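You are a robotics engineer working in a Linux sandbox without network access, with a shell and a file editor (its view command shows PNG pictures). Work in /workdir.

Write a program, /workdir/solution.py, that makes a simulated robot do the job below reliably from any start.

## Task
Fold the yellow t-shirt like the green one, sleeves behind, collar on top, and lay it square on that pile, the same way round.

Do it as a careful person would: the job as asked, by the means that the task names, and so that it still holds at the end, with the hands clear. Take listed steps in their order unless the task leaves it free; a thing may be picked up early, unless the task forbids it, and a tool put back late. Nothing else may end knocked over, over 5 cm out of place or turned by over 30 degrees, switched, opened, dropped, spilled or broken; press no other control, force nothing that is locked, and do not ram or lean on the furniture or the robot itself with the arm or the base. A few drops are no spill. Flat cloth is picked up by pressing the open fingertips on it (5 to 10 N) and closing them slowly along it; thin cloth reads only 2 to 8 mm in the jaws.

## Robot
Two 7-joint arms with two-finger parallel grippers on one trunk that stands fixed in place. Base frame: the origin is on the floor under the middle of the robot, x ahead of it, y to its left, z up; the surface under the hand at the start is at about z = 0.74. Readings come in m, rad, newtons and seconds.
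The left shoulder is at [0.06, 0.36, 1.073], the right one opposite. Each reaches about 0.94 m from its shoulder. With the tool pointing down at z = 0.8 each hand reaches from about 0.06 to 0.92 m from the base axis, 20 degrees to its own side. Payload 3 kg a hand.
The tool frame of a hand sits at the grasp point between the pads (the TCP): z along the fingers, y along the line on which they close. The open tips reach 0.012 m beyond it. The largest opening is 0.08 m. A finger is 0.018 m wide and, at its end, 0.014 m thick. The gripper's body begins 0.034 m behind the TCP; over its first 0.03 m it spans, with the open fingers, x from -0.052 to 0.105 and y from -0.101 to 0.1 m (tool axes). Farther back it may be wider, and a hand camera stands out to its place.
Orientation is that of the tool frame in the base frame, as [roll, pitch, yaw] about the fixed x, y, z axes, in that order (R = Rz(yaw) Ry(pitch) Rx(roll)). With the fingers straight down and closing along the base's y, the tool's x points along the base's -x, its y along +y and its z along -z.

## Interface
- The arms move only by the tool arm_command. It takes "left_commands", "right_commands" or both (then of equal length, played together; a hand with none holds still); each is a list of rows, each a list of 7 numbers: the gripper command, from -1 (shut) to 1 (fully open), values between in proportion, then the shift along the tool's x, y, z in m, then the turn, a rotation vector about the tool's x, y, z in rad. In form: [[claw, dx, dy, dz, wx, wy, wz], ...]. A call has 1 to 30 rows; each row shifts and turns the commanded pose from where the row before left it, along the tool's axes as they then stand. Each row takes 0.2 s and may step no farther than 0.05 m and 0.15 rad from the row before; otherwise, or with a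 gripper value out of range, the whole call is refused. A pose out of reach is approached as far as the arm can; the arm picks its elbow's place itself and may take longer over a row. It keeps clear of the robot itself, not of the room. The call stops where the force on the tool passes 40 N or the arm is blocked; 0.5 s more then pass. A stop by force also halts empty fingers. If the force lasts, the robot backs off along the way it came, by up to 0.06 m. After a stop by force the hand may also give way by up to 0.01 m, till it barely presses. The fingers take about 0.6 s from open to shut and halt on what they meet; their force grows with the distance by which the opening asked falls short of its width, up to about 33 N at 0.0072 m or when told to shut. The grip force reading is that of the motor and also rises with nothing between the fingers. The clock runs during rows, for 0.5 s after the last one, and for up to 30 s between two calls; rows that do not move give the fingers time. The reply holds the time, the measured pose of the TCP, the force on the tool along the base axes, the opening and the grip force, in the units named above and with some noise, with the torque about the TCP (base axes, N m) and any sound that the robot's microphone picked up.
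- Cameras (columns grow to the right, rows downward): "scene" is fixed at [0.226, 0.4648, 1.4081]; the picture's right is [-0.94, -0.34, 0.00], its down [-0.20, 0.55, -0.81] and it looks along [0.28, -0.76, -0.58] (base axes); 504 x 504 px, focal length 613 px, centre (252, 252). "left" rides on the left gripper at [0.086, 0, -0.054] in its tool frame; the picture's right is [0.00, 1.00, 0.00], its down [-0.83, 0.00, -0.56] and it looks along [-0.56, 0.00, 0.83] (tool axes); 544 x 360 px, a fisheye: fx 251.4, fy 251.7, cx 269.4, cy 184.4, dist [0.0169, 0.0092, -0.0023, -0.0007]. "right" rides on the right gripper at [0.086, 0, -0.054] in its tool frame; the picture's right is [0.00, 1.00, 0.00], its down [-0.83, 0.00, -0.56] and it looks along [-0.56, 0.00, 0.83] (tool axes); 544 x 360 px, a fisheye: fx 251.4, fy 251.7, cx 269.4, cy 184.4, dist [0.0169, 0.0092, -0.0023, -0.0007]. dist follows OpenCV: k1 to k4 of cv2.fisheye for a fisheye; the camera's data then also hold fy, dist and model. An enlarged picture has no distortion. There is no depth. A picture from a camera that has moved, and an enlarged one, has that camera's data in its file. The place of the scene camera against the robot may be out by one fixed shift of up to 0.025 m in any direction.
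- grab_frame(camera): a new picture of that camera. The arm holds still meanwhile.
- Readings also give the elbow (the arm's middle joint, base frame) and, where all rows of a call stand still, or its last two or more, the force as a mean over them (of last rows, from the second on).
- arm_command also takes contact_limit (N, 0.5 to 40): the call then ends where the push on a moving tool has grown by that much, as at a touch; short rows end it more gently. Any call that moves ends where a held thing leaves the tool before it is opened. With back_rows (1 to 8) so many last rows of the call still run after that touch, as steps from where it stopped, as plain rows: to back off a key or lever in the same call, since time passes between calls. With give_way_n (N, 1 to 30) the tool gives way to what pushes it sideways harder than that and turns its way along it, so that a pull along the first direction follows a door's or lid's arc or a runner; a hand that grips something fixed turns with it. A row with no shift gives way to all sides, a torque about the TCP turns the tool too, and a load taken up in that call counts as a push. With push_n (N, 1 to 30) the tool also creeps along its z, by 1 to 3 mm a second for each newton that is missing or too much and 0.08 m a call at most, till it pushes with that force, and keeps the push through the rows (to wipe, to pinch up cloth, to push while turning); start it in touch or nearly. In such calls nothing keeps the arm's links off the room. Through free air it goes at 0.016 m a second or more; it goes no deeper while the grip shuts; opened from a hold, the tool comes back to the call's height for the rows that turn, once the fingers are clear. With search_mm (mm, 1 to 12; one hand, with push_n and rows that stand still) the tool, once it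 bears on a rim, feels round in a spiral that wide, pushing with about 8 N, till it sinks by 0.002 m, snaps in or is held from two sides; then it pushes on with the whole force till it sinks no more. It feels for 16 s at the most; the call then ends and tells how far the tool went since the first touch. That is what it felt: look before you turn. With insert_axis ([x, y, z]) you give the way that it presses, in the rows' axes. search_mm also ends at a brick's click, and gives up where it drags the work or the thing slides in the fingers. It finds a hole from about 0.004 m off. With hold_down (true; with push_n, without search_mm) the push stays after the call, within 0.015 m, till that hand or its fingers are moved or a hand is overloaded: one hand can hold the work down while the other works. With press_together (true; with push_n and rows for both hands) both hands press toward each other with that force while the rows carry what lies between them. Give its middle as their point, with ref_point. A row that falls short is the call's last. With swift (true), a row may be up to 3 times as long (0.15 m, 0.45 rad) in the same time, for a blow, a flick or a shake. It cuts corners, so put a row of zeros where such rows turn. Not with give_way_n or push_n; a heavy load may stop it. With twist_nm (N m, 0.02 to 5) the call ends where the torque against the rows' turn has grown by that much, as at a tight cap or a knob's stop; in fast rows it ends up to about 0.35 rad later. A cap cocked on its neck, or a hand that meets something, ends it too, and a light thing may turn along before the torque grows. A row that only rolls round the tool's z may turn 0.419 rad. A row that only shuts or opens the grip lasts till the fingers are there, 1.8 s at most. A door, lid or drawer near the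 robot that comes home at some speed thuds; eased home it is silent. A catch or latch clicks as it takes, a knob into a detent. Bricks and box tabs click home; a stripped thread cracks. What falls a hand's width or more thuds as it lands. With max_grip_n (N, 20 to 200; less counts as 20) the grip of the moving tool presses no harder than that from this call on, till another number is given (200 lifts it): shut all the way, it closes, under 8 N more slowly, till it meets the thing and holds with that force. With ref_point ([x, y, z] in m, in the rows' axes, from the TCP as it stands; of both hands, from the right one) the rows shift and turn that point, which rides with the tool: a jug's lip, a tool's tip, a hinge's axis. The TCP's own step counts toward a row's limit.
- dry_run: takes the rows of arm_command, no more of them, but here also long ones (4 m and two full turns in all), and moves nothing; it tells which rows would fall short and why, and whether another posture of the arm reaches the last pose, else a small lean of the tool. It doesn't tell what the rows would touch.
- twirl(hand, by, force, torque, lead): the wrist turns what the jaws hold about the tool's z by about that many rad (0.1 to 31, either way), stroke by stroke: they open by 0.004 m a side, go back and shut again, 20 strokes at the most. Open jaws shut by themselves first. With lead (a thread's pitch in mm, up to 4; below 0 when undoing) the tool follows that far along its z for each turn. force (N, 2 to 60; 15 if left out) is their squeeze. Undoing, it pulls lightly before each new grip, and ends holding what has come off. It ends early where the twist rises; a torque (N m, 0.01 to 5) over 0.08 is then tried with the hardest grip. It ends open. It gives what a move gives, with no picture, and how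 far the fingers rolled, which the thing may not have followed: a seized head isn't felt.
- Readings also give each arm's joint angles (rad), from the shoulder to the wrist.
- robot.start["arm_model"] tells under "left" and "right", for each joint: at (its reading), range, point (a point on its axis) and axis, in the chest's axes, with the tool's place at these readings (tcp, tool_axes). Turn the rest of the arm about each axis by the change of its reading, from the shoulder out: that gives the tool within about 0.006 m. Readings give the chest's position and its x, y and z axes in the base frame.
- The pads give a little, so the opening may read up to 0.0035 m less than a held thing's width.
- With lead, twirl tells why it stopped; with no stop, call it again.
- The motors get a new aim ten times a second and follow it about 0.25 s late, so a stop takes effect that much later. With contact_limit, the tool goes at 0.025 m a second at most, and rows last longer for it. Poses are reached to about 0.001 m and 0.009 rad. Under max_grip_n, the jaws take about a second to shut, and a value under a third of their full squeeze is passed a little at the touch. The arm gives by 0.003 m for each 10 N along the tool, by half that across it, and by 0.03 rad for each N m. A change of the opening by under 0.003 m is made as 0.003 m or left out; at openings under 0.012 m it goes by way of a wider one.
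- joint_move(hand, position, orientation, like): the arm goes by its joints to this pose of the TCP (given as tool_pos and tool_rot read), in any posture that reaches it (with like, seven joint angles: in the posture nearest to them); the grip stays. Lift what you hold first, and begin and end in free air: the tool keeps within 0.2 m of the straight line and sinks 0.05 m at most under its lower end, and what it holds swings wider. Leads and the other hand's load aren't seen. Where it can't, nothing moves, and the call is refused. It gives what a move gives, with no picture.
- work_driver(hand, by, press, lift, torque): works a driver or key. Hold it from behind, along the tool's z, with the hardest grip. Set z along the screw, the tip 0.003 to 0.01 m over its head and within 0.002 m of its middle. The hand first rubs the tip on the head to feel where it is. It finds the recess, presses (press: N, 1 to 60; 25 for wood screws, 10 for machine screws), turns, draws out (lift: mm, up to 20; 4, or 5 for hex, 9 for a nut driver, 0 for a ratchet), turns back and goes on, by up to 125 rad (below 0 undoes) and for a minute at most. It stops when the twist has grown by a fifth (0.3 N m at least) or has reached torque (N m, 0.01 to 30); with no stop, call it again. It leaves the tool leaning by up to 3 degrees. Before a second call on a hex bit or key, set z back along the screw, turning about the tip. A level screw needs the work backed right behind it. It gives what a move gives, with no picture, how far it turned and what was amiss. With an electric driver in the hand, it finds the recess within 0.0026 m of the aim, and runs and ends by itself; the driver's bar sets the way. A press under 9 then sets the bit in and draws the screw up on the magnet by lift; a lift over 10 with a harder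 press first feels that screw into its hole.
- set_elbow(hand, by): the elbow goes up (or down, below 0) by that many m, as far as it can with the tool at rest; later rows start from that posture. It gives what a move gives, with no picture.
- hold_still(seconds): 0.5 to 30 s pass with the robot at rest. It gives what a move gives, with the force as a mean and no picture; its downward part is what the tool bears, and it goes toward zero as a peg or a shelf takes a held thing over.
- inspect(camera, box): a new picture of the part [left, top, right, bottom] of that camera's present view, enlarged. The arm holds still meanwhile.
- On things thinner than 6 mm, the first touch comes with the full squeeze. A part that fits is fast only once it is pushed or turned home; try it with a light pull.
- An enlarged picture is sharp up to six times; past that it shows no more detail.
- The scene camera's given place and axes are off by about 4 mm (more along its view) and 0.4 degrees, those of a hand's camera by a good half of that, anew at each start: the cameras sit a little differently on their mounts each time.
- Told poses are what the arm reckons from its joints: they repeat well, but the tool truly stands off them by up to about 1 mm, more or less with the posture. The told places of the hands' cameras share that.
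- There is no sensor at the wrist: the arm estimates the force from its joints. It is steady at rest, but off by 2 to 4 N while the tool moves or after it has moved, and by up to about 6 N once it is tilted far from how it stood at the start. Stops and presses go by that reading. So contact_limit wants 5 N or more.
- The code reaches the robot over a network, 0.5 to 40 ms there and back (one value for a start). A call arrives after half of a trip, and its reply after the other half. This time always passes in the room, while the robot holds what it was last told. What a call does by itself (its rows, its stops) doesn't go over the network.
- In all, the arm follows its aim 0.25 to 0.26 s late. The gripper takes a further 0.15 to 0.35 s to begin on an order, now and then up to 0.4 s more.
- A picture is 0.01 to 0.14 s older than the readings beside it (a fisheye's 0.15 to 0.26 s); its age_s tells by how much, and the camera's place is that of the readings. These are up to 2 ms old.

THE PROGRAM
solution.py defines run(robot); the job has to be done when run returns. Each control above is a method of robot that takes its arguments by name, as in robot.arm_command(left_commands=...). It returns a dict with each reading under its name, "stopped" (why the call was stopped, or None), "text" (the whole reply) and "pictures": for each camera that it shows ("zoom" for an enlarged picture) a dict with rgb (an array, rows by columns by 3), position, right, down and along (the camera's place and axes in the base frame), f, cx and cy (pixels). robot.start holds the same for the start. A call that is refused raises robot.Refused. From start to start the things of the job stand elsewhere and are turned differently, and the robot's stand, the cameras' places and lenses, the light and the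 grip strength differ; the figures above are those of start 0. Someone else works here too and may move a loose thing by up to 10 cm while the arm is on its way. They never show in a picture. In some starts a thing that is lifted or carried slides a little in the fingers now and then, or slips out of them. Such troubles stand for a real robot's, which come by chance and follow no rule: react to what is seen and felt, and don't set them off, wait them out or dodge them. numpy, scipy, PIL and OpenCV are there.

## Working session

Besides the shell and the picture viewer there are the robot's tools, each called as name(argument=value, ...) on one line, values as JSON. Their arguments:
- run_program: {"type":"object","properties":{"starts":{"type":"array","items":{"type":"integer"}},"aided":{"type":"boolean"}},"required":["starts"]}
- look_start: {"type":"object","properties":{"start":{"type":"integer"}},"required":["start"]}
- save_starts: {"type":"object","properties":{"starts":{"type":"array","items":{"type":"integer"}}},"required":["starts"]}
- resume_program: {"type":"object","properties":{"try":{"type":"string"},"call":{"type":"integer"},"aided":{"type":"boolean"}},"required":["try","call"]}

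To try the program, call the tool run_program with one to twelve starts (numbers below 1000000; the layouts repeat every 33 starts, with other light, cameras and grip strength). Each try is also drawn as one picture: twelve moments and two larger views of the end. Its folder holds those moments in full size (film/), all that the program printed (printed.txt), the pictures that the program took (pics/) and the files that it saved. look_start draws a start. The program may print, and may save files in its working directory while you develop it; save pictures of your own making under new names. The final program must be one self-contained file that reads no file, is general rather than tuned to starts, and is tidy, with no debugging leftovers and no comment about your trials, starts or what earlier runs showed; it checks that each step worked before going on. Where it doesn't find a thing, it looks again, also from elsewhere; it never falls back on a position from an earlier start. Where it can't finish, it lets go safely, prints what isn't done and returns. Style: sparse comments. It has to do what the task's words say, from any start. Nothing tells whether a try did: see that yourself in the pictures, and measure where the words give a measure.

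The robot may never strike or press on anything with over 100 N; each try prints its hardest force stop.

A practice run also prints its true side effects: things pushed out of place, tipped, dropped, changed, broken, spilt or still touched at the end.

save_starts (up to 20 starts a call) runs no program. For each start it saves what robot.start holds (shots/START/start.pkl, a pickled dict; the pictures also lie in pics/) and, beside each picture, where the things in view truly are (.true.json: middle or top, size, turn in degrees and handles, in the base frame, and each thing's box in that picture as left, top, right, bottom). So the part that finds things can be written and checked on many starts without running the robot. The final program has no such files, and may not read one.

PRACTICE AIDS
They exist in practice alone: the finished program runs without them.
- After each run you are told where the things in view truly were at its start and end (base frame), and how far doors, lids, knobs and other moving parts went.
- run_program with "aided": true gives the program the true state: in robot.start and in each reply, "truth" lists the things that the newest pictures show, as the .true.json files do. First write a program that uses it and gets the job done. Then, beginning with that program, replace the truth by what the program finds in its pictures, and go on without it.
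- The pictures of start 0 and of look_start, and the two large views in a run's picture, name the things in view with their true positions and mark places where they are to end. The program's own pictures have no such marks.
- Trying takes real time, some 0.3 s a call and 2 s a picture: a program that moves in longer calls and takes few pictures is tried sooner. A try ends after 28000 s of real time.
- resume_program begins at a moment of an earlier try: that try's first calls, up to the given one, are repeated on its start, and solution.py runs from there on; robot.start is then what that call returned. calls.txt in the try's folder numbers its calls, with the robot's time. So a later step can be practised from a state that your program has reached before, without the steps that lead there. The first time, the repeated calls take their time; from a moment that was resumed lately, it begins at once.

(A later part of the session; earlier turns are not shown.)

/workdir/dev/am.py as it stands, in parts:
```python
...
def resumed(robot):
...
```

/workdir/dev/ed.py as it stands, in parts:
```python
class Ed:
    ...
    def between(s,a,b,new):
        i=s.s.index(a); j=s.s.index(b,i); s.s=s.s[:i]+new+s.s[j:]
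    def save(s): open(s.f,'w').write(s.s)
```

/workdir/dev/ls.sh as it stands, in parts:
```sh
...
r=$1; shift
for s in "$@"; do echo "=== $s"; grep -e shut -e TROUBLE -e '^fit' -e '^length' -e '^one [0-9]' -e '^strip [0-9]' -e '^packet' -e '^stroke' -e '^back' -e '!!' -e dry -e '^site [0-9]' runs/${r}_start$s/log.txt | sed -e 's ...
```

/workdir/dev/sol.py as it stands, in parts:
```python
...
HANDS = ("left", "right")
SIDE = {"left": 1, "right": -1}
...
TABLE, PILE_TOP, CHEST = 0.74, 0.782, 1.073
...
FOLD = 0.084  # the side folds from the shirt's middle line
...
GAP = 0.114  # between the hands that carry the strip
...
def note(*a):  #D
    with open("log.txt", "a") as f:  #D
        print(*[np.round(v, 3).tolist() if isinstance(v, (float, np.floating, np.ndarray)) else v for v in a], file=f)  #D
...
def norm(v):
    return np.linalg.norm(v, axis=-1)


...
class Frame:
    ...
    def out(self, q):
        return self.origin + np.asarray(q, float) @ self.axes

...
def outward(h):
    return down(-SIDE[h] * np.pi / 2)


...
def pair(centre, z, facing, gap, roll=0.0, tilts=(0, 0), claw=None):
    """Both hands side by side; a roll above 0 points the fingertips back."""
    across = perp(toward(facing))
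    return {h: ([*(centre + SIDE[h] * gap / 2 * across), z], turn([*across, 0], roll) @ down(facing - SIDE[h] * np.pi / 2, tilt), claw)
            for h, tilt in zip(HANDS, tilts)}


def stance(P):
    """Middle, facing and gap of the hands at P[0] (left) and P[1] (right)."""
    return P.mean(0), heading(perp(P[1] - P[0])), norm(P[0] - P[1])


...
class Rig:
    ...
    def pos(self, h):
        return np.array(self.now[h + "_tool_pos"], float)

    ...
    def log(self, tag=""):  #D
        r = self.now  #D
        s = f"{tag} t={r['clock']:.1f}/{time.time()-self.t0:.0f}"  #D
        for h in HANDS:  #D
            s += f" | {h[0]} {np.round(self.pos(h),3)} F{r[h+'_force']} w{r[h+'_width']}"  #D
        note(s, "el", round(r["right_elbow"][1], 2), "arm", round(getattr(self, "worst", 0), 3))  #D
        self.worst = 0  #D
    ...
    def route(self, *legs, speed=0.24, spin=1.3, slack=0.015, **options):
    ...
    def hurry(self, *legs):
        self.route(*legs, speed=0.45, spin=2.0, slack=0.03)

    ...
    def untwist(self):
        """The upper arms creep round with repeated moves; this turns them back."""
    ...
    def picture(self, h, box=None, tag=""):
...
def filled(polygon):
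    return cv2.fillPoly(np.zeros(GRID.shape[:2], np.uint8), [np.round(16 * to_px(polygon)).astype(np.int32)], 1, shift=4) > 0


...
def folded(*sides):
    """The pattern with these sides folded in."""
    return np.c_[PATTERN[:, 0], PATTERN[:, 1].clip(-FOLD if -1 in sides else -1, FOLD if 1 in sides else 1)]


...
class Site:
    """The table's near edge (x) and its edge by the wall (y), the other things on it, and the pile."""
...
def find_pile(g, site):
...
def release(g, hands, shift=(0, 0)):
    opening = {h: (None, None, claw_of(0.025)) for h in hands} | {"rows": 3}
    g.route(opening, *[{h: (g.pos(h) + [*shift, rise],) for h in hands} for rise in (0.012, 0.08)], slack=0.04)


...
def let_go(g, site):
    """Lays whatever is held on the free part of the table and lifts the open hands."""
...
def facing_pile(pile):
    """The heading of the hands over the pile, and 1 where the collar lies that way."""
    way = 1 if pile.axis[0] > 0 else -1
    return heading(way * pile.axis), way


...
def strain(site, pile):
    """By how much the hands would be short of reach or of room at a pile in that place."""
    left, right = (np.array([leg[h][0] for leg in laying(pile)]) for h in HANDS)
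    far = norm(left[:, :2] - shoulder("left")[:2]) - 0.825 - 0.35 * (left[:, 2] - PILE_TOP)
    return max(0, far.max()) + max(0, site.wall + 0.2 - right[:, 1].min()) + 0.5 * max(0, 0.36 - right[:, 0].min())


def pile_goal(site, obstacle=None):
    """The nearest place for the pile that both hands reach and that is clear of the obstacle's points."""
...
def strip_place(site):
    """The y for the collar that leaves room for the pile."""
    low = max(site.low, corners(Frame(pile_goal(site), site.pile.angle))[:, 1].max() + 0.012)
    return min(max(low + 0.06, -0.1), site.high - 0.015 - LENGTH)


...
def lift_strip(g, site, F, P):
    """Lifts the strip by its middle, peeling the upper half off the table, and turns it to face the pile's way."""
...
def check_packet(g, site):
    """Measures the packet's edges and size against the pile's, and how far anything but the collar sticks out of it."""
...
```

```bash
cd /workdir; cut -c1-220 runs/035_start106/log.txt; python3 dev/prof.py 035 106; python3 dev/prof.py 033 106; python3 dev/pkv.py 035 106 2>/dev/null; python3 -c "
import cv2; im=cv2.imread('dev/m1.png'); cv2.imwrite('dev/m1.png',im[:,:380])"
```

```text
pile [0.514, -0.305] 25.227 wall
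strip t=223.3/6 | l [0.537 0.289 1.17 ] F[-1.1, 1.6, -2.2] w0.0799 | r [ 0.537 -0.051  1.17 ] F[-1.0, -0.2, -0.1] w0.0795 el -0.31 arm -0.424
   neck 0.039 0.007
strip 0.656 [0.537, -0.095] 90.521 widths [0.161, 0.159, 0.161, 0.167, 0.17] bare/stray cm2 0.0 0.0
strip t=224.7/12 | l [0.536 0.305 1.17 ] F[-0.5, 0.1, -2.1] w0.0799 | r [ 0.536 -0.036  1.169] F[-0.5, -0.6, -0.5] w0.0795 el -0.31 arm -0.418
   neck 0.039 0.008
strip 0.641 [0.538, -0.095] 90.705 widths [0.163, 0.159, 0.161, 0.167, 0.171] bare/stray cm2 0.0 0.0
  spots [[0.238, -0.058], [0.238, 0.056]]
  near t=229.9/25 | l [0.594 0.144 0.76 ] F[-1.4, 1.1, 3.4] w0.064 | r [0.481 0.143 0.758] F[0.3, -0.7, 7.2] w0.0637 el -0.12 arm -0.261
  shut* t=233.9/63 | l [0.595 0.143 0.76 ] F[-0.8, 0.9, 6.5] w0.0066 | r [0.48  0.144 0.758] F[0.2, 1.7, 4.6] w0.0073 el -0.12 arm -0.219
  hung t=237.1/89 | l [ 0.596 -0.005  1.017] F[-1.2, -0.6, -1.3] w0.0063 | r [ 0.48  -0.009  1.018] F[-0.1, -0.7, 0.3] w0.0073 el -0.32 arm -0.425
   swivel 0.008 1 0.097 [1.086, -0.044, -0.354, 2.353, -0.511, 0.585, 1.11]
  turned t=242.4/126 | l [ 0.539 -0.052  1.121] F[-0.4, 0.2, -2.1] w0.0059 | r [ 0.589 -0.159  1.119] F[-1.5, -1.2, 0.3] w0.0069 el -0.31 arm -0.428
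   track 0.727 0.522 -0.308 23.227 was [0.514, -0.305] 25.227
  upper t=250.7/189 | l [ 0.408 -0.291  0.813] F[0.0, -0.3, 0.3] w0.0059 | r [ 0.458 -0.398  0.813] F[-1.0, 0.1, 1.4] w0.0069 el -0.28 arm -0.506
   swivel 0.01 2 0.024 [0.405, -0.068, -0.656, 2.634, 0.353, 0.855, -2.529]
   swing [0.026, -0.305, 0.173, 2.061, 0.052, 1.382, 1.679]
packet edges [[-0.002, 0.009], [0.006, 0.001]] size [0.007, 0.006] sticking 0.015 bare/green 0.0 3.68
flat t=268.2/233 | l [ 0.514 -0.037  1.171] F[-1.1, -0.8, -2.7] w0.0799 | r [ 0.514 -0.377  1.17 ] F[-0.6, -0.5, -0.1] w0.0799 el -0.4 arm -0.575
   swing [0.019, -0.939, 0.145, 2.635, 0.113, 1.443, -0.405]
  near t=275.8/251 | l [ 0.443 -0.333  0.81 ] F[-0.7, 0.6, -1.0] w0.0419 | r [ 0.33 -0.3   1.15] F[-1.6, 0.2, 0.7] w0.0799 el -0.35 arm -0.472
  shut* t=279.1/283 | l [ 0.44  -0.336  0.804] F[0.6, 1.4, 5.0] w0.0033 | r [ 0.33 -0.3   1.15] F[-1.6, 0.3, 0.6] w0.0799 el -0.35 arm -0.472
length 0.243
   swing [0.026, -0.935, 0.136, 2.635, 0.113, 1.442, -0.405]
  near t=294.8/381 | l [0.564 0.145 0.756] F[-1.5, 0.3, 5.3] w0.0422 | r [ 0.33 -0.3   1.15] F[-0.2, -0.4, -0.9] w0.0799 el -0.35 arm -0.474
  shut t=297.3/391 | l [0.564 0.145 0.756] F[-0.5, 0.6, 3.0] w0.0026 | r [ 0.33 -0.3   1.15] F[-0.1, -0.4, -0.9] w0.0799 el -0.35 arm -0.474
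length 0.444
  near t=310.2/450 | l [0.48  0.358 0.776] F[-0.2, 0.9, -2.1] w0.0023 | r [ 0.377 -0.06   0.754] F[-0.1, 0.5, -0.5] w0.0416 el -0.25 arm -0.474
   !! nip stopped in row 3 (right hand): the force on the tool passed its limit at 40 N (the readings are from after the stop); the commanded pose is now the measured one ['stops so far: 1, the hardest at 40 N', 'stopped
  shut* t=313.1/468 | l [0.48  0.358 0.776] F[-2.1, -0.2, -1.1] w0.0023 | r [ 0.377 -0.059  0.753] F[0.5, -1.0, 0.3] w0.0036 el -0.25 arm -0.355
  hung t=317.3/512 | l [0.471 0.349 1.119] F[-1.3, -0.7, -2.4] w0.0023 | r [ 0.469 -0.087  1.12 ] F[-0.8, -1.1, 0.0] w0.0036 el -0.33 arm -0.439
  laid t=321.7/571 | l [0.728 0.348 0.763] F[-0.8, 0.2, -2.1] w0.0023 | r [ 0.731 -0.089  0.763] F[-1.4, -0.5, -0.5] w0.0036 el -0.27 arm -0.386
unfold True
flat t=325.9/594 | l [0.596 0.299 1.17 ] F[-1.3, 0.6, -1.2] w0.0799 | r [ 0.596 -0.04   1.171] F[-0.4, -0.5, 0.2] w0.0795 el -0.3 arm -0.413
   swing [-0.04, -0.291, 0.244, 2.248, 0.077, 1.176, 1.667]
   pile [0.509, -0.306] 25.332 [0.219, 0.178] notch [0.01, -0.001]
pile [0.514, -0.304] 25.332 wall -0.588 0.08699999749660492 []
106 ang   25 L [ 74  80  83  93  99 102] R [84 85 90 96 94 86] W [158 165 173 189 193 188] rect [236. 194.] fill 0.855 rot 2.9 [0.163, 0.159, 0.161, 0.167, 0.171]
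mean L [ 74.  80.  83.  93.  99. 102.] R [84. 85. 90. 96. 94. 86.]
106 ang   25 L [ 81  84  89 101 110 109] R [88 87 95 98 94 82] W [169 171 184 199 204 191] rect [236. 209.] fill 0.830 rot 5.7 [0.163, 0.159, 0.161, 0.165, 0.171]
mean L [ 81.  84.  89. 101. 110. 109.] R [88. 87. 95. 98. 94. 82.]
```

View /workdir/dev/m1.png

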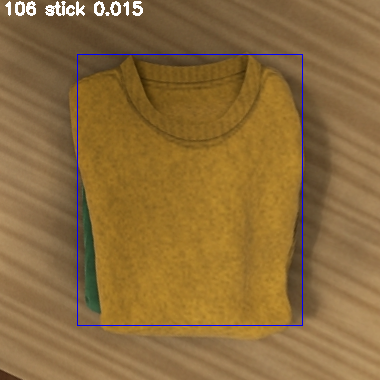

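```bash
cd /workdir && cat > dev/x2.py <<'E'


STATES = {222.2: (0.284, -0.588, 0.418, (0.514, -0.305, 25.227), np.array([0.537, 0.12]))}
EXTRA, WIDEN, BACK = -0.25, 0.012, 0.05
T0 = np.array(TILTS)
_take = take_middle


def laying(pile):
    return [pair(pile.out([s, 0]), PILE_TOP + height, facing_pile(pile)[0], GAP + 0.004 + (1 - k) * (WIDEN - 0.004), 0, T0 + k * EXTRA + (1 - k) * BACK)
            for s, height, k in ((0.15, 0.262, 1), (0.145, 0.215, 1), (0.11, 0.198, 1), (-0.018, 0.074, 1), (-0.068, 0.04, 0.3), (-0.09, 0.03, 0))]


def take_middle(g, site):
    global TILTS
    r = _take(g, site)
    TILTS = tuple(t + EXTRA for t in TILTS)
    return r


_strip = find_strip


def run(robot):
    g, site = resumed(robot)
    site.home = Frame([0.54, -0.421], np.radians(20.14))
    note("pile", site.pile.origin, np.degrees(site.pile.angle), "wall")
    try:
        F, P = take_middle(g, site)
        lift_strip(g, site, F, P)
        g.route(laying(site.pile)[0], {"rows": 3}, speed=0.12, spin=0.8, slack=0.03)
        g.route(*laying(site.pile)[1:], speed=0.1, slack=0.03)
        g.log("  upper")
        [g.picture(h, tag="upper") for h in HANDS]
        release(g, HANDS, -0.032 * site.pile.axis)
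        g.hurry({"left": (g.pos("left") + [0.05, 0.25, 0.2],), "right": (g.pos("right") + [0.08, 0.04, 0.15],)})
        check_packet(g, site)
    except Trouble as why:
        note("TROUBLE", why)
E
cat dev/sol.py dev/am.py dev/x2.py > solution.py; cat > dev/one.sh <<'E'
#!/bin/bash
grep -e '!!' -e TROUBLE -e packet -e upper -e dry -e shut runs/$1_start$2/log.txt | cut -c1-200; python3 dev/prof.py $1 $2 | head -1; python3 dev/pkv.py $1 $2 2>/dev/null; python3 -c "
import cv2; im=cv2.imread('dev/m1.png'); cv2.imwrite('dev/m1.png',im[:,:380])"; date
E
```

```text
(no output)
```

resume_program(try="033_start106", call=165)

```text
start 106: the program ran to its end; ended at 265 s after 33 calls; force stops 0; side effects: tee pile was pushed out of place; picture: runs/036_start106/film.png
truly, at the start (base frame, m): yellow t-shirt middle [0.542, -0.11, 0.77], its own corners (two of the hem, then the upper outer ends) [[0.513, -0.087, 0.741], [0.542, -0.036, 0.742], [0.511, -0.064, 0.763], [0.574, -0.121, 0.741]], the middle of its top edge [0.595, -0.061, 0.743], 21% lying open; folded green t-shirt middle [0.539, -0.424, 0.771], turned -71.0 degrees; folded blue t-shirt middle [0.547, -0.414, 0.75], turned -74.0 degrees
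truly, at the end (base frame, m): yellow t-shirt middle [0.5, -0.311, 0.798], its own corners (two of the hem, then the upper outer ends) [[0.555, -0.239, 0.783], [0.556, -0.308, 0.783], [0.514, -0.256, 0.797], [0.569, -0.323, 0.806]], the middle of its top edge [0.613, -0.263, 0.783], 28% lying open; folded green t-shirt middle [0.511, -0.306, 0.771], turned -66.0 degrees
```

```bash
cd /workdir && bash dev/one.sh 036 106
```

```text
  shut* t=236.7/143 | l [0.594 0.143 0.76 ] F[-1.8, -0.1, 7.5] w0.0066 | r [0.481 0.143 0.759] F[-1.5, 0.9, 6.4] w0.0073 el -0.12 arm -0.218
  upper t=253.8/330 | l [ 0.407 -0.286  0.812] F[0.4, -0.6, 0.6] w0.0063 | r [ 0.46  -0.401  0.812] F[-1.1, 2.0, 0.4] w0.0069 el -0.21 arm -0.468
packet edges [[-0.004, 0.006], [0.005, -0.0]] size [0.003, 0.005] sticking 0.01 bare/green 0.0 0.0
106 ang   25 L [ 82  84  88  95  99 100] R [86 90 90 94 89 80] W [168 174 178 189 188 180] rect [232. 193.] fill 0.881 rot 3.8 [0.161, 0.159, 0.161, 0.167, 0.17]
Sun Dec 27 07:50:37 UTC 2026
```

View /workdir/dev/m1.png

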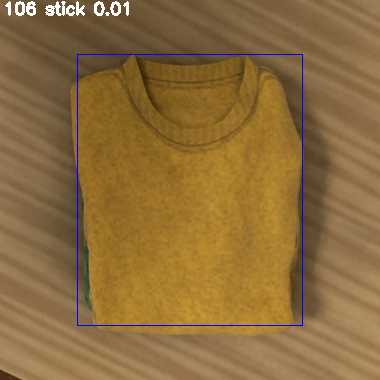

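```bash
cd /workdir && sed -i 's/^EXTRA, WIDEN, BACK = .*/EXTRA, WIDEN, BACK = -0.3, 0.022, 0.08/' dev/x2.py && cat dev/sol.py dev/am.py dev/x2.py > solution.py
```

```text
(no output)
```

resume_program(try="033_start106", call=165)

```text
start 106: the program ran to its end; ended at 265 s after 34 calls; force stops 0; side effects: tee pile was pushed out of place; picture: runs/037_start106/film.png
truly, at the start (base frame, m): yellow t-shirt middle [0.542, -0.11, 0.77], its own corners (two of the hem, then the upper outer ends) [[0.513, -0.087, 0.741], [0.542, -0.036, 0.742], [0.511, -0.064, 0.763], [0.574, -0.121, 0.741]], the middle of its top edge [0.595, -0.061, 0.743], 21% lying open; folded green t-shirt middle [0.539, -0.424, 0.771], turned -71.0 degrees; folded blue t-shirt middle [0.547, -0.414, 0.75], turned -74.0 degrees
truly, at the end (base frame, m): yellow t-shirt middle [0.497, -0.311, 0.797], its own corners (two of the hem, then the upper outer ends) [[0.519, -0.233, 0.798], [0.557, -0.293, 0.791], [0.534, -0.277, 0.788], [0.574, -0.314, 0.801]], the middle of its top edge [0.61, -0.26, 0.783], 28% lying open; folded green t-shirt middle [0.511, -0.306, 0.771], turned -66.0 degrees
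```

```bash
cd /workdir && bash dev/one.sh 037 106; cat dev/rigid2.py dev/rigid3.py
```

```text
  shut* t=232.2/44 | l [0.595 0.143 0.76 ] F[0.3, 0.3, 5.8] w0.0063 | r [0.48  0.144 0.759] F[-0.5, 0.7, 5.5] w0.0073 el -0.12 arm -0.218
  upper t=250.1/189 | l [ 0.405 -0.283  0.816] F[2.1, -5.0, -0.3] w0.0053 | r [ 0.46  -0.405  0.813] F[-3.3, 5.6, 0.5] w0.0069 el -0.23 arm -0.478
packet edges [[-0.002, 0.011], [0.01, -0.005]] size [0.008, 0.005] sticking 0.014 bare/green 0.0 0.0
106 ang   25 L [ 82  86  91  98 103 102] R [88 89 90 83 82 78] W [170 175 181 181 185 180] rect [239. 186.] fill 0.896 rot 6.1 [0.161, 0.159, 0.161, 0.167, 0.171]
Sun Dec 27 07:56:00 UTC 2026


def run(robot):
    global TABLE, view, neckline, plan_lay, check_hold, pinch, PILE_TOP, nip, pinch_crease
    g = Rig(robot)
    site = Site(g)
    find_pile(g, site)
    st = {}
    TABLE, PILE_TOP = 0.82, 0.862
    check_hold = lambda *a: None
    pinch_pose.__defaults__ = (BITE, TABLE)
    def view(g, site, tag=""):
        x, y = site.shirt
        y = np.clip(y, site.wall + 0.38, 0.25)
        g.hurry({h: ([np.clip(x, 0.48, 0.62), y + SIDE[h] * 0.17, 1.17], outward(h), 1.0) for h in HANDS})
        g.untwist()
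        return filled(st["F"].out(st["pat"])), []
    def neckline(pics, F, z=0):
        return 0.0 if st["front"] and not st.get("turned") else None
    real_plan = plan_lay
    def plan_lay(g, site, source, grips, free, then):
        P, length, angle, held = r = real_plan(g, site, source, grips, free, then)
        st["F"] = Frame(P[0] - held[0] @ Frame([0, 0], angle).axes, angle)
        st["front"] = True if free == 0 else st["front"] == (held[0, 1] * grips[0][0, 1] > 0)
        st["turned"] = free != 0
        st["pat"] = np.c_[PATTERN[:, 0].clip(0.055), PATTERN[:, 1]] if free else PATTERN
        return r
    def pinch(g, spots, width=BITE, top=0):
        top = TABLE + 0.002
        g.hurry({h: ([*p, top + 0.12], R, -0.1) for h, (p, R) in spots.items()})
        g.route({h: ([*p, top + 0.014],) for h, (p, R) in spots.items()}, slack=0.03)
        g.log("  pinch")
        return True
    def pinch_crease(g, spots):
        pinch(g, spots)
        return np.array([g.pos(h)[:2] for h in HANDS])
    x, y = np.clip(site.edge + 0.42, 0.74, 0.83), min((site.low + site.high) / 2, site.low + 0.32)
    for k, front in ((-1, False),):
        try:
            site.shirt = np.array([0.5, 0.1])
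            g.hurry({h: ([0.5, y + SIDE[h] * 0.23, 0.9], outward(h), 1.0) for h in HANDS})
            spread(g, site)
            F = Frame([0, 0], k * 0.72)
            pat = np.vstack([HALF[:10], HALF[6:0:-1] * [1, -1]]) * [1, k]
            F = Frame(np.array([x, y]) - F.out(np.array([[0.436, 0.159 * k], [0.138, -0.243 * k]])).mean(0), F.angle)
            st.update(F=F, pat=pat, front=front, turned=False)
            spots = flatten(g, site, range(5))
            tuck_near_side(g, site, spots)
            st.update(F=Frame([max(0.44, site.edge + 0.03) + FOLD, strip_place(site)], np.pi / 2), pat=folded(1))
            tuck_far_side(g, site)
            st.update(pat=folded(1, -1))
            if front:
                continue
            def nip(g, spots, width, top):
                pinch(g, spots)
                g.now["left_width"] = g.now["right_width"] = 0.007
            real, site.pile = site.pile, Frame(pile_goal(site), site.pile.angle)
            F, P = take_middle(g, site)
            lift_strip(g, site, F, P)
            TABLE, PILE_TOP = 0.74, 0.79
            g.route(*laying(site.pile), speed=0.2, slack=0.03)
            g.log("legs")
            note(g.now["left_joint angles"], g.now["right_joint angles"])
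            release(g, HANDS, -0.032 * site.pile.axis)
            g.hurry({"left": (g.pos("left") + [0.05, 0.25, 0.2],), "right": (g.pos("right") + [0.08, 0.04, 0.15],)})
            over_pile(g, site, z=1.2)
        except Trouble as e:
            note("TROUBLE", e)
            let_go(g, site)
    g.log("end")


def run(robot):
    global TABLE, view, neckline, plan_lay, check_hold, pinch, PILE_TOP, nip, pinch_crease
    g = Rig(robot)
    site = Site(g)
    find_pile(g, site)
    st = {}
    TABLE, PILE_TOP = 0.82, 0.862
    check_hold = lambda *a: None
    pinch_pose.__defaults__ = (BITE, TABLE)
    def view(g, site, tag=""):
        x, y = site.shirt
        y = np.clip(y, site.wall + 0.38, 0.25)
        g.hurry({h: ([np.clip(x, 0.48, 0.62), y + SIDE[h] * 0.17, 1.17], outward(h), 1.0) for h in HANDS})
        g.untwist()
        return filled(st["F"].out(st["pat"])), []
    def neckline(pics, F, z=0):
        return 0.0 if st["front"] and not st.get("turned") else None
    real_plan = plan_lay
    def plan_lay(g, site, source, kept, front):
        P, length, angle, up = r = real_plan(g, site, source, kept, front)
        held = kept * [1, 1 if up == front else -1]
        st["F"] = Frame(P[0] - held[0] @ Frame([0, 0], angle).axes, angle)
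        st["front"] = up
        bad = st["script"].pop(0) if st["script"] else ""
        st["turned"] = bad == "flop"
        st["pat"] = np.c_[PATTERN[:, 0].clip(0.055), PATTERN[:, 1]] if bad == "flop" else PATTERN
        if bad == "curl":
            st["pat"] = np.c_[PATTERN[:, 0] + 0.014 * ((PATTERN[:, 1] > 0.06) & (PATTERN[:, 0] < 0.1)), PATTERN[:, 1]]
        return r
    def pinch(g, spots, width=BITE, top=0):
        top = TABLE + 0.002
        g.hurry({h: ([*p, top + 0.12], R, -0.1) for h, (p, R) in spots.items()})
        g.route({h: ([*p, top + 0.014],) for h, (p, R) in spots.items()}, slack=0.03)
        g.log("  pinch")
        return True
    def pinch_crease(g, spots):
        pinch(g, spots)
        return np.array([g.pos(h)[:2] for h in HANDS])
    x, y = np.clip(site.edge + 0.42, 0.74, 0.83), min((site.low + site.high) / 2, site.low + 0.32)
    for k, front, script in ((1, True, []), (-1, False, []), (1, False, ['flop', 'curl'])):
        try:
            site.shirt = np.array([0.5, 0.1])
            g.hurry({h: ([0.5, y + SIDE[h] * 0.23, 0.9], outward(h), 1.0) for h in HANDS})
            spread(g, site)
            F = Frame([0, 0], k * 0.72)
            pat = np.vstack([HALF[:10], HALF[6:0:-1] * [1, -1]]) * [1, k]
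            F = Frame(np.array([x, y]) - F.out(np.array([[0.436, 0.159 * k], [0.138, -0.243 * k]])).mean(0), F.angle)
            st.update(F=F, pat=pat, front=front, turned=False, script=script); note('=====', k, front, script)
            spots = flatten(g, site, range(6))
            tuck_near_side(g, site, spots)
            continue
            st.update(F=Frame([max(0.44, site.edge + 0.03) + FOLD, strip_place(site)], np.pi / 2), pat=folded(1))
            tuck_far_side(g, site)
            st.update(pat=folded(1, -1))
            if front:
                continue
            def nip(g, spots, width, top):
                pinch(g, spots)
                g.now["left_width"] = g.now["right_width"] = 0.007
            real, site.pile = site.pile, Frame(pile_goal(site), site.pile.angle)
            F, P = take_middle(g, site)
            lift_strip(g, site, F, P)
            TABLE, PILE_TOP = 0.74, 0.79
            g.route(*laying(site.pile), speed=0.2, slack=0.03)
            g.log("legs")
            note(g.now["left_joint angles"], g.now["right_joint angles"])
            release(g, HANDS, -0.032 * site.pile.axis)
            g.hurry({"left": (g.pos("left") + [0.05, 0.25, 0.2],), "right": (g.pos("right") + [0.08, 0.04, 0.15],)})
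            over_pile(g, site, z=1.2)
        except Trouble as e:
            note("TROUBLE", e)
            let_go(g, site)
    g.log("end")
```

View /workdir/dev/m1.png

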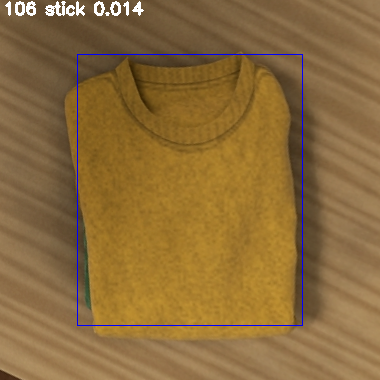

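```bash
cd /workdir && cat > dev/p16.py <<'E'
from dev.ed import Ed
e=Ed()
e.between('def laying(pile):','def strain','''def carrying(centre, z, facing, hang=1.0):
    """The hands on the strip's middle. Leaning farther apart keeps its side folds shut while it hangs."""
    return pair(centre, z, facing, GAP + 0.013 - 0.009 * hang, 0, np.add(TILTS, 0.05 - 0.3 * hang))


def laying(pile):
    """Legs that hang the doubled strip beyond the pile's collar end and draw it over the pile."""
    way = (0.15, 0.262, 1), (0.145, 0.215, 1), (0.11, 0.198, 1), (-0.018, 0.074, 1), (-0.068, 0.04, 0.3), (-0.09, 0.03, 0)
    return [carrying(pile.out([s, 0]), PILE_TOP + height, facing_pile(pile)[0], hang) for s, height, hang in way]


''')
e.between('    (centre, facing, gap), final = stance(P), facing_pile','    g.log("  hung")  #D\n    check_hold(g, HANDS)\n    g.route(pair(beside','''    (centre, facing, _), final = stance(P), facing_pile(site.pile)[0]
    beside = np.array([np.clip(site.pile.origin[0] + 0.05, 0.55, 0.65), site.pile.origin[1] + 0.2])
    peel = (0.01, 0.79), (0.1, 0.9), (0.15, 0.97), (0.15, 1.02)
    g.route(*[carrying(centre - along * F.axis, z, facing) for along, z in peel], speed=0.15, slack=0.03)
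''')
e.rep('g.route(pair(beside, 1.12, final, gap + 0.004, 0, TILTS), speed','g.route(carrying(beside, 1.12, final), speed')
e.save()
E
python3 -m dev.p16 && cat > dev/rigid4.py <<'E'


def run(robot):
    global TABLE, find_strip, check_hold, PILE_TOP, nip
    g = Rig(robot)
    site = Site(g)
    find_pile(g, site)
    TABLE = 0.82
    check_hold = lambda *a: None
    F0 = Frame([max(0.44, site.edge + 0.03) + FOLD + 0.005, strip_place(site)], np.pi / 2)
    def find_strip(g, site):
        x, y = F0.out([0.22, 0])
        g.hurry({h: ([np.clip(x, 0.48, 0.62), y + SIDE[h] * 0.17, 1.17], outward(h), 1.0) for h in HANDS})
        g.untwist()
        return F0, filled(F0.out(folded(1, -1)))
    def nip(g, spots, width, top):
        g.hurry({h: ([*p, top + 0.12], R, -0.1) for h, (p, R) in spots.items()})
        g.route({h: ([*p, top + 0.014],) for h, (p, R) in spots.items()}, slack=0.03)
        g.now["left_width"] = g.now["right_width"] = 0.007
    try:
        goal = pile_goal(site)
        site.pile = Frame(goal - [0, 0.012 * (norm(goal - site.pile.origin) > 0)], site.pile.angle)
        note("goal", site.pile.origin, np.degrees(site.pile.angle), "strain", strain(site, site.pile), "wall", site.wall)
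        F, P = take_middle(g, site)
        lift_strip(g, site, F, P)
        TABLE, PILE_TOP = 0.74, 0.795
        g.route(laying(site.pile)[0], speed=0.2, spin=0.8, slack=0.03)
        g.route(*laying(site.pile)[1:], speed=0.15, slack=0.03)
        g.log("legs")
        release(g, HANDS, -0.032 * site.pile.axis)
        g.hurry({"left": (g.pos("left") + [0.05, 0.25, 0.2],), "right": (g.pos("right") + [0.08, 0.04, 0.15],)})
    except Trouble as e:
        note("TROUBLE", e)
        let_go(g, site)
    g.log("end")
E
cat dev/sol.py dev/rigid4.py > solution.py
```

```text
(no output)
```

run_program(starts=[0,1,2,3,4,5,6,7,8,9,10], aided=true)

```text
start 0: the program ran to its end; ended at 48 s after 45 calls; force stops 0; side effects: none; picture: runs/038_start0/film.png
truly, at the start (base frame, m): yellow t-shirt middle [0.416, -0.048, 0.77], its own corners (two of the hem, then the upper outer ends) [[0.382, -0.034, 0.741], [0.395, 0.023, 0.742], [0.374, -0.013, 0.763], [0.45, -0.05, 0.741]], the middle of its top edge [0.454, 0.013, 0.743], 21% lying open; folded green t-shirt middle [0.417, -0.329, 0.771], turned -96.0 degrees; folded blue t-shirt middle [0.427, -0.332, 0.75], turned -99.0 degrees
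truly, at the end (base frame, m): yellow t-shirt middle [0.416, -0.048, 0.77], its own corners (two of the hem, then the upper outer ends) [[0.382, -0.034, 0.741], [0.395, 0.023, 0.742], [0.374, -0.013, 0.763], [0.45, -0.05, 0.741]], the middle of its top edge [0.454, 0.013, 0.743], 21% lying open; folded green t-shirt middle [0.417, -0.329, 0.771], turned -96.0 degrees; folded blue t-shirt middle [0.427, -0.332, 0.75], turned -99.0 degrees

start 1: the program ran to its end; ended at 43 s after 41 calls; force stops 0; side effects: none; picture: runs/038_start1/film.png
truly, at the start (base frame, m): yellow t-shirt middle [0.687, -0.162, 0.77], its own corners (two of the hem, then the upper outer ends) [[0.651, -0.166, 0.741], [0.635, -0.11, 0.742], [0.634, -0.151, 0.763], [0.718, -0.148, 0.741]], the middle of its top edge [0.691, -0.09, 0.743], 21% lying open; folded green t-shirt middle [0.641, -0.439, 0.771], turned -56.0 degrees; folded blue t-shirt middle [0.645, -0.434, 0.75], turned -58.0 degrees
truly, at the end (base frame, m): yellow t-shirt middle [0.687, -0.162, 0.77], its own corners (two of the hem, then the upper outer ends) [[0.651, -0.166, 0.741], [0.635, -0.11, 0.742], [0.634, -0.151, 0.763], [0.718, -0.148, 0.741]], the middle of its top edge [0.691, -0.09, 0.743], 21% lying open

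start 2: the program ran to its end; ended at 36 s after 32 calls; force stops 0; side effects: none; picture: runs/038_start2/film.png
truly, at the start (base frame, m): yellow t-shirt middle [0.502, -0.221, 0.77], its own corners (two of the hem, then the upper outer ends) [[0.47, -0.203, 0.741], [0.49, -0.148, 0.742], [0.465, -0.181, 0.763], [0.535, -0.227, 0.741]], the middle of its top edge [0.547, -0.165, 0.743], 21% lying open; folded green t-shirt middle [0.493, -0.422, 0.771], turned -106.0 degrees; folded blue t-shirt middle [0.503, -0.422, 0.75], turned -109.0 degrees
truly, at the end (base frame, m): yellow t-shirt middle [0.502, -0.221, 0.77], its own corners (two of the hem, then the upper outer ends) [[0.47, -0.203, 0.741], [0.49, -0.148, 0.742], [0.465, -0.181, 0.763], [0.535, -0.227, 0.741]], the middle of its top edge [0.547, -0.165, 0.743], 21% lying open; folded green t-shirt middle [0.493, -0.422, 0.771], turned -106.0 degrees; folded blue t-shirt middle [0.503, -0.422, 0.75], turned -109.0 degrees

start 3: the program ran to its end; ended at 31 s after 30 calls; force stops 0; side effects: none; picture: runs/038_start3/film.png
truly, at the start (base frame, m): yellow t-shirt middle [0.455, -0.058, 0.77], its own corners (two of the hem, then the upper outer ends) [[0.425, -0.037, 0.741], [0.451, 0.016, 0.742], [0.422, -0.014, 0.763], [0.488, -0.067, 0.741]], the middle of its top edge [0.506, -0.006, 0.743], 21% lying open; folded green t-shirt middle [0.517, -0.325, 0.771], turned -71.0 degrees; folded blue t-shirt middle [0.526, -0.315, 0.75], turned -73.0 degrees
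truly, at the end (base frame, m): yellow t-shirt middle [0.455, -0.058, 0.77], its own corners (two of the hem, then the upper outer ends) [[0.425, -0.037, 0.741], [0.451, 0.016, 0.742], [0.422, -0.014, 0.763], [0.488, -0.067, 0.741]], the middle of its top edge [0.506, -0.006, 0.743], 21% lying open; folded green t-shirt middle [0.517, -0.325, 0.771], turned -71.0 degrees; folded blue t-shirt middle [0.526, -0.315, 0.75], turned -73.0 degrees

start 4: the program ran to its end; ended at 52 s after 47 calls; force stops 0; side effects: none; picture: runs/038_start4/film.png
truly, at the start (base frame, m): yellow t-shirt middle [0.592, -0.043, 0.77], its own corners (two of the hem, then the upper outer ends) [[0.556, -0.036, 0.741], [0.558, 0.023, 0.742], [0.544, -0.017, 0.763], [0.626, -0.038, 0.741]], the middle of its top edge [0.617, 0.025, 0.743], 21% lying open; folded green t-shirt middle [0.534, -0.328, 0.771], turned -87.0 degrees; folded blue t-shirt middle [0.545, -0.323, 0.75], turned -90.0 degrees
truly, at the end (base frame, m): yellow t-shirt middle [0.592, -0.043, 0.77], its own corners (two of the hem, then the upper outer ends) [[0.556, -0.036, 0.741], [0.558, 0.023, 0.742], [0.544, -0.017, 0.763], [0.626, -0.038, 0.741]], the middle of its top edge [0.617, 0.025, 0.743], 21% lying open; folded green t-shirt middle [0.534, -0.328, 0.771], turned -87.0 degrees

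start 5: the program ran to its end; ended at 32 s after 33 calls; force stops 0; side effects: none; picture: runs/038_start5/film.png
truly, at the start (base frame, m): yellow t-shirt middle [0.526, -0.092, 0.77], its own corners (two of the hem, then the upper outer ends) [[0.489, -0.089, 0.741], [0.484, -0.031, 0.742], [0.475, -0.071, 0.763], [0.559, -0.083, 0.741]], the middle of its top edge [0.543, -0.022, 0.743], 21% lying open; folded green t-shirt middle [0.575, -0.316, 0.771], turned -74.0 degrees; folded blue t-shirt middle [0.585, -0.305, 0.75], turned -76.0 degrees
truly, at the end (base frame, m): yellow t-shirt middle [0.526, -0.092, 0.77], its own corners (two of the hem, then the upper outer ends) [[0.489, -0.089, 0.741], [0.484, -0.031, 0.742], [0.475, -0.071, 0.763], [0.559, -0.083, 0.741]], the middle of its top edge [0.543, -0.022, 0.743], 21% lying open; folded green t-shirt middle [0.575, -0.316, 0.771], turned -74.0 degrees; folded blue t-shirt middle [0.585, -0.305, 0.75], turned -76.0 degrees

start 6: the program ran to its end; ended at 43 s after 41 calls; force stops 0; side effects: none; picture: runs/038_start6/film.png
truly, at the start (base frame, m): yellow t-shirt middle [0.543, -0.094, 0.77], its own corners (two of the hem, then the upper outer ends) [[0.508, -0.083, 0.741], [0.516, -0.025, 0.742], [0.498, -0.063, 0.763], [0.577, -0.093, 0.741]], the middle of its top edge [0.575, -0.029, 0.743], 21% lying open; folded green t-shirt middle [0.519, -0.364, 0.771], turned -79.0 degrees; folded blue t-shirt middle [0.53, -0.352, 0.75], turned -82.0 degrees; scrap tray middle [0.768, 0.525, 0.751], turned -90.0 degrees
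truly, at the end (base frame, m): yellow t-shirt middle [0.543, -0.094, 0.77], its own corners (two of the hem, then the upper outer ends) [[0.508, -0.083, 0.741], [0.516, -0.025, 0.742], [0.498, -0.063, 0.763], [0.577, -0.093, 0.741]], the middle of its top edge [0.575, -0.029, 0.743], 21% lying open; folded green t-shirt middle [0.519, -0.364, 0.771], turned -79.0 degrees; folded blue t-shirt middle [0.53, -0.352, 0.75], turned -82.0 degrees

start 7: the program ran to its end; ended at 33 s after 29 calls; force stops 0; side effects: none; picture: runs/038_start7/film.png
truly, at the start (base frame, m): yellow t-shirt middle [0.542, -0.11, 0.77], its own corners (two of the hem, then the upper outer ends) [[0.513, -0.087, 0.741], [0.542, -0.036, 0.742], [0.511, -0.064, 0.763], [0.574, -0.121, 0.741]], the middle of its top edge [0.595, -0.061, 0.743], 21% lying open; folded green t-shirt middle [0.539, -0.424, 0.771], turned -71.0 degrees; folded blue t-shirt middle [0.547, -0.414, 0.75], turned -74.0 degrees
truly, at the end (base frame, m): yellow t-shirt middle [0.542, -0.11, 0.77], its own corners (two of the hem, then the upper outer ends) [[0.513, -0.087, 0.741], [0.542, -0.036, 0.742], [0.511, -0.064, 0.763], [0.574, -0.121, 0.741]], the middle of its top edge [0.595, -0.061, 0.743], 21% lying open; folded green t-shirt middle [0.539, -0.424, 0.771], turned -71.0 degrees; folded blue t-shirt middle [0.547, -0.414, 0.75], turned -74.0 degrees

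start 8: the program ran to its end; ended at 34 s after 32 calls; force stops 0; side effects: none; picture: runs/038_start8/film.png
truly, at the start (base frame, m): yellow t-shirt middle [0.669, -0.003, 0.77], its own corners (two of the hem, then the upper outer ends) [[0.633, 0.003, 0.741], [0.633, 0.062, 0.742], [0.62, 0.022, 0.763], [0.703, 0.003, 0.741]], the middle of its top edge [0.692, 0.065, 0.743], 21% lying open; folded green t-shirt middle [0.599, -0.378, 0.771], turned -101.0 degrees; folded blue t-shirt middle [0.609, -0.38, 0.75], turned -103.0 degrees
truly, at the end (base frame, m): yellow t-shirt middle [0.669, -0.003, 0.77], its own corners (two of the hem, then the upper outer ends) [[0.633, 0.003, 0.741], [0.633, 0.062, 0.742], [0.62, 0.022, 0.763], [0.703, 0.003, 0.741]], the middle of its top edge [0.692, 0.065, 0.743], 21% lying open; folded green t-shirt middle [0.599, -0.378, 0.771], turned -101.0 degrees; folded blue t-shirt middle [0.609, -0.38, 0.75], turned -103.0 degrees

start 9: the program ran to its end; ended at 34 s after 30 calls; force stops 0; side effects: none; picture: runs/038_start9/film.png
truly, at the start (base frame, m): yellow t-shirt middle [0.53, -0.094, 0.77], its own corners (two of the hem, then the upper outer ends) [[0.495, -0.084, 0.741], [0.502, -0.025, 0.742], [0.485, -0.063, 0.763], [0.565, -0.092, 0.741]], the middle of its top edge [0.561, -0.029, 0.743], 21% lying open; folded green t-shirt middle [0.543, -0.357, 0.771], turned -117.0 degrees; folded blue t-shirt middle [0.552, -0.353, 0.75], turned -119.0 degrees
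truly, at the end (base frame, m): yellow t-shirt middle [0.531, -0.094, 0.77], its own corners (two of the hem, then the upper outer ends) [[0.495, -0.084, 0.742], [0.502, -0.025, 0.742], [0.485, -0.063, 0.763], [0.565, -0.092, 0.741]], the middle of its top edge [0.561, -0.029, 0.742], 21% lying open; folded green t-shirt middle [0.543, -0.357, 0.771], turned -117.0 degrees; folded blue t-shirt middle [0.552, -0.353, 0.75], turned -119.0 degrees

start 10: the program ran to its end; ended at 33 s after 33 calls; force stops 0; side effects: none; picture: runs/038_start10/film.png
truly, at the start (base frame, m): yellow t-shirt middle [0.477, -0.075, 0.77], its own corners (two of the hem, then the upper outer ends) [[0.441, -0.075, 0.741], [0.431, -0.018, 0.742], [0.425, -0.059, 0.763], [0.51, -0.064, 0.741]], the middle of its top edge [0.489, -0.004, 0.743], 21% lying open; folded green t-shirt middle [0.52, -0.327, 0.771], turned -104.0 degrees; folded blue t-shirt middle [0.53, -0.328, 0.75], turned -107.0 degrees
truly, at the end (base frame, m): yellow t-shirt middle [0.477, -0.075, 0.77], its own corners (two of the hem, then the upper outer ends) [[0.441, -0.075, 0.741], [0.431, -0.018, 0.742], [0.425, -0.059, 0.763], [0.51, -0.064, 0.741]], the middle of its top edge [0.489, -0.004, 0.743], 21% lying open; folded green t-shirt middle [0.52, -0.327, 0.771], turned -104.0 degrees; folded blue t-shirt middle [0.53, -0.328, 0.75], turned -107.0 degrees
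```

```bash
cd /workdir; for s in 0 1 2 3 4 5 6 7 8 9 10; do echo "== $s"; grep -e '^goal' -e TROUBLE -e '!!' -e dry -e swivel -e '^legs' -e '^end' runs/038_start$s/log.txt | sed -e 's/ F\[[^]]*\]//g' -e 's/ w0\.[0-9]*//g' | cut -c1-200; done
```

```text
== 0
goal [0.452, -0.268] -4.578 strain 0.001 wall -0.54
   swivel -0.097 3 0.036 [0.771, -0.044, 0.003, 2.356, -0.59, 0.579, 1.236]
   swivel 0.021 0 0.021 [1.028, -0.192, -0.654, 2.19, 0.363, 0.941, -1.314]
   swivel 0.018 0 0.018 [0.906, -0.017, -0.988, 2.147, 0.501, 1.056, -1.831]
   swivel 0.018 0 0.018 [0.906, -0.017, -0.988, 2.147, 0.501, 1.056, -1.831]
legs t=28.1/29 | l [ 0.367 -0.199  0.826] | r [ 0.357 -0.324  0.825] el -0.37 arm -0.518
TROUBLE the right arm would meet the wall
   swivel -0.034 2 0.038 [0.213, -0.201, -0.148, 2.92, 0.176, 0.606, -1.559]
end t=48.0/46 | l [0.45 0.25 1.2 ] | r [ 0.33 -0.3   1.15] el -0.35 arm -0.534
== 1
goal [0.614, -0.342] 35.652 strain 0.006 wall -0.64
   swivel -0.044 1 0.004 [2.684, -0.92, -2.283, 0.955, -0.243, 1.653, -1.981]
   swivel 0.004 0 0.004 [2.684, -0.92, -2.283, 0.955, -0.243, 1.653, -1.981]
   swivel 0.004 0 0.004 [2.684, -0.92, -2.283, 0.955, -0.243, 1.653, -1.981]
TROUBLE the right arm would meet the wall
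end t=42.5/43 | l [0.45 0.25 1.2 ] | r [ 0.33 -0.3   1.15] el -0.35 arm -0.585
== 2
goal [0.497, -0.345] -14.48 strain 0.006 wall -0.638
   swivel -0.051 3 0.072 [0.665, -0.08, 0.07, 2.405, -0.571, 0.55, 1.185]
   swivel 0.018 1 0.048 [0.782, -0.321, -0.531, 2.33, 0.302, 0.885, -1.23]
legs t=31.9/35 | l [ 0.425 -0.261  0.826] | r [ 0.393 -0.384  0.825] el -0.36 arm -0.591
end t=35.8/48 | l [ 0.444 -0.003  1.104] | r [ 0.441 -0.338  1.056] el -0.45 arm -0.563
== 3
goal [0.508, -0.244] 20.524 strain 0.0 wall -0.536
legs t=27.2/31 | l [ 0.402 -0.216  0.825] | r [ 0.446 -0.338  0.825] el -0.26 arm -0.431
end t=31.5/36 | l [0.423 0.022 1.105] | r [ 0.495 -0.31   1.055] el -0.21 arm -0.443
== 4
goal [0.535, -0.278] 3.795 strain 0.01 wall -0.538
   swivel -0.084 2 0.047 [0.958, -0.066, -0.201, 2.382, -0.614, 0.574, 1.237]
legs t=28.5/31 | l [ 0.441 -0.222  0.826] | r [ 0.449 -0.347  0.826] el -0.29 arm -0.501
TROUBLE the right arm would meet the wall
   swivel -0.04 4 0.012 [0.614, -0.021, -0.595, 2.744, 0.321, 0.449, -1.913]
   swivel 0.012 1 0.012 [0.614, -0.021, -0.595, 2.744, 0.321, 0.449, -1.913]
   swivel 0.023 1 0.05 [0.318, -0.309, -0.059, 2.285, 0.141, 1.143, -1.435]
end t=52.4/54 | l [0.45 0.25 1.2 ] | r [ 0.33 -0.3   1.15] el -0.35 arm -0.514
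== 5
goal [0.579, -0.247] 18.118 strain 0.002 wall -0.534
legs t=25.2/28 | l [ 0.474 -0.216  0.826] | r [ 0.514 -0.337  0.822] el -0.25 arm -0.447
   swivel 0.014 1 0.054 [1.316, 0.206, -1.258, 2.592, 0.607, 0.614, -2.356]
end t=31.7/35 | l [0.492 0.022 1.105] | r [ 0.563 -0.308  1.053] el -0.27 arm -0.471
== 6
goal [0.523, -0.264] 11.649 strain 0.012 wall -0.532
   swivel -0.057 1 -0.057 [1.499, -0.01, -0.698, 2.307, -0.595, 0.609, 1.262]
   swivel -0.057 1 -0.057 [1.499, -0.01, -0.698, 2.307, -0.595, 0.609, 1.262]
   swivel -0.057 1 -0.057 [1.499, -0.01, -0.698, 2.307, -0.595, 0.609, 1.262]
TROUBLE the right arm would meet the wall
   swivel -0.099 4 0.04 [0.305, -0.204, 0.555, 2.339, -0.356, 0.716, 1.103]
end t=43.0/45 | l [0.45 0.25 1.2 ] | r [ 0.33 -0.3   1.15] el -0.35 arm -0.492
== 7
goal [0.529, -0.298] 20.264 strain 0.0 wall -0.588
   swivel -0.04 2 0.082 [1.129, -0.056, -0.36, 2.367, -0.63, 0.586, 1.257]
legs t=29.1/29 | l [ 0.424 -0.268  0.826] | r [ 0.467 -0.388  0.825] el -0.25 arm -0.478
end t=33.1/33 | l [ 0.444 -0.031  1.105] | r [ 0.517 -0.36   1.055] el -0.21 arm -0.482
== 8
goal [0.604, -0.251] -10.654 strain 0.007 wall -0.536
legs t=26.9/29 | l [ 0.527 -0.172  0.826] | r [ 0.504 -0.294  0.825] el -0.26 arm -0.504
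   swivel 0.023 1 0.039 [0.888, 0.023, -0.712, 2.686, 0.391, 0.41, -1.569]
   swivel 0.026 1 0.042 [0.588, -0.098, -0.447, 2.691, 0.206, 0.496, -1.422]
end t=34.0/37 | l [0.545 0.083 1.105] | r [ 0.553 -0.25   1.055] el -0.37 arm -0.497
== 9
goal [0.563, -0.25] -25.602 strain 0.004 wall -0.588
   swivel -0.019 1 0.077 [1.363, -0.12, -0.941, 2.135, 0.288, 0.757, -0.899]
legs t=30.0/32 | l [ 0.511 -0.152  0.826] | r [ 0.456 -0.267  0.825] el -0.24 arm -0.512
end t=34.2/48 | l [0.532 0.111 1.106] | r [ 0.506 -0.213  1.054] el -0.21 arm -0.366
== 10
goal [0.523, -0.251] -12.369 strain 0.002 wall -0.538
   swivel -0.034 2 0.049 [0.988, 0.019, -0.171, 2.278, -0.581, 0.607, 1.264]
legs t=25.3/29 | l [ 0.45  -0.171  0.823] | r [ 0.422 -0.291  0.824] el -0.3 arm -0.507
   swivel -0.02 2 0.031 [0.473, -0.185, -0.286, 2.916, 0.216, 0.405, -1.356]
   swivel 0.03 1 0.059 [0.152, -0.305, 0.054, 2.916, 0.305, 0.531, -1.408]
end t=32.8/36 | l [0.468 0.085 1.103] | r [ 0.47  -0.246  1.054] el -0.36 arm -0.531
```

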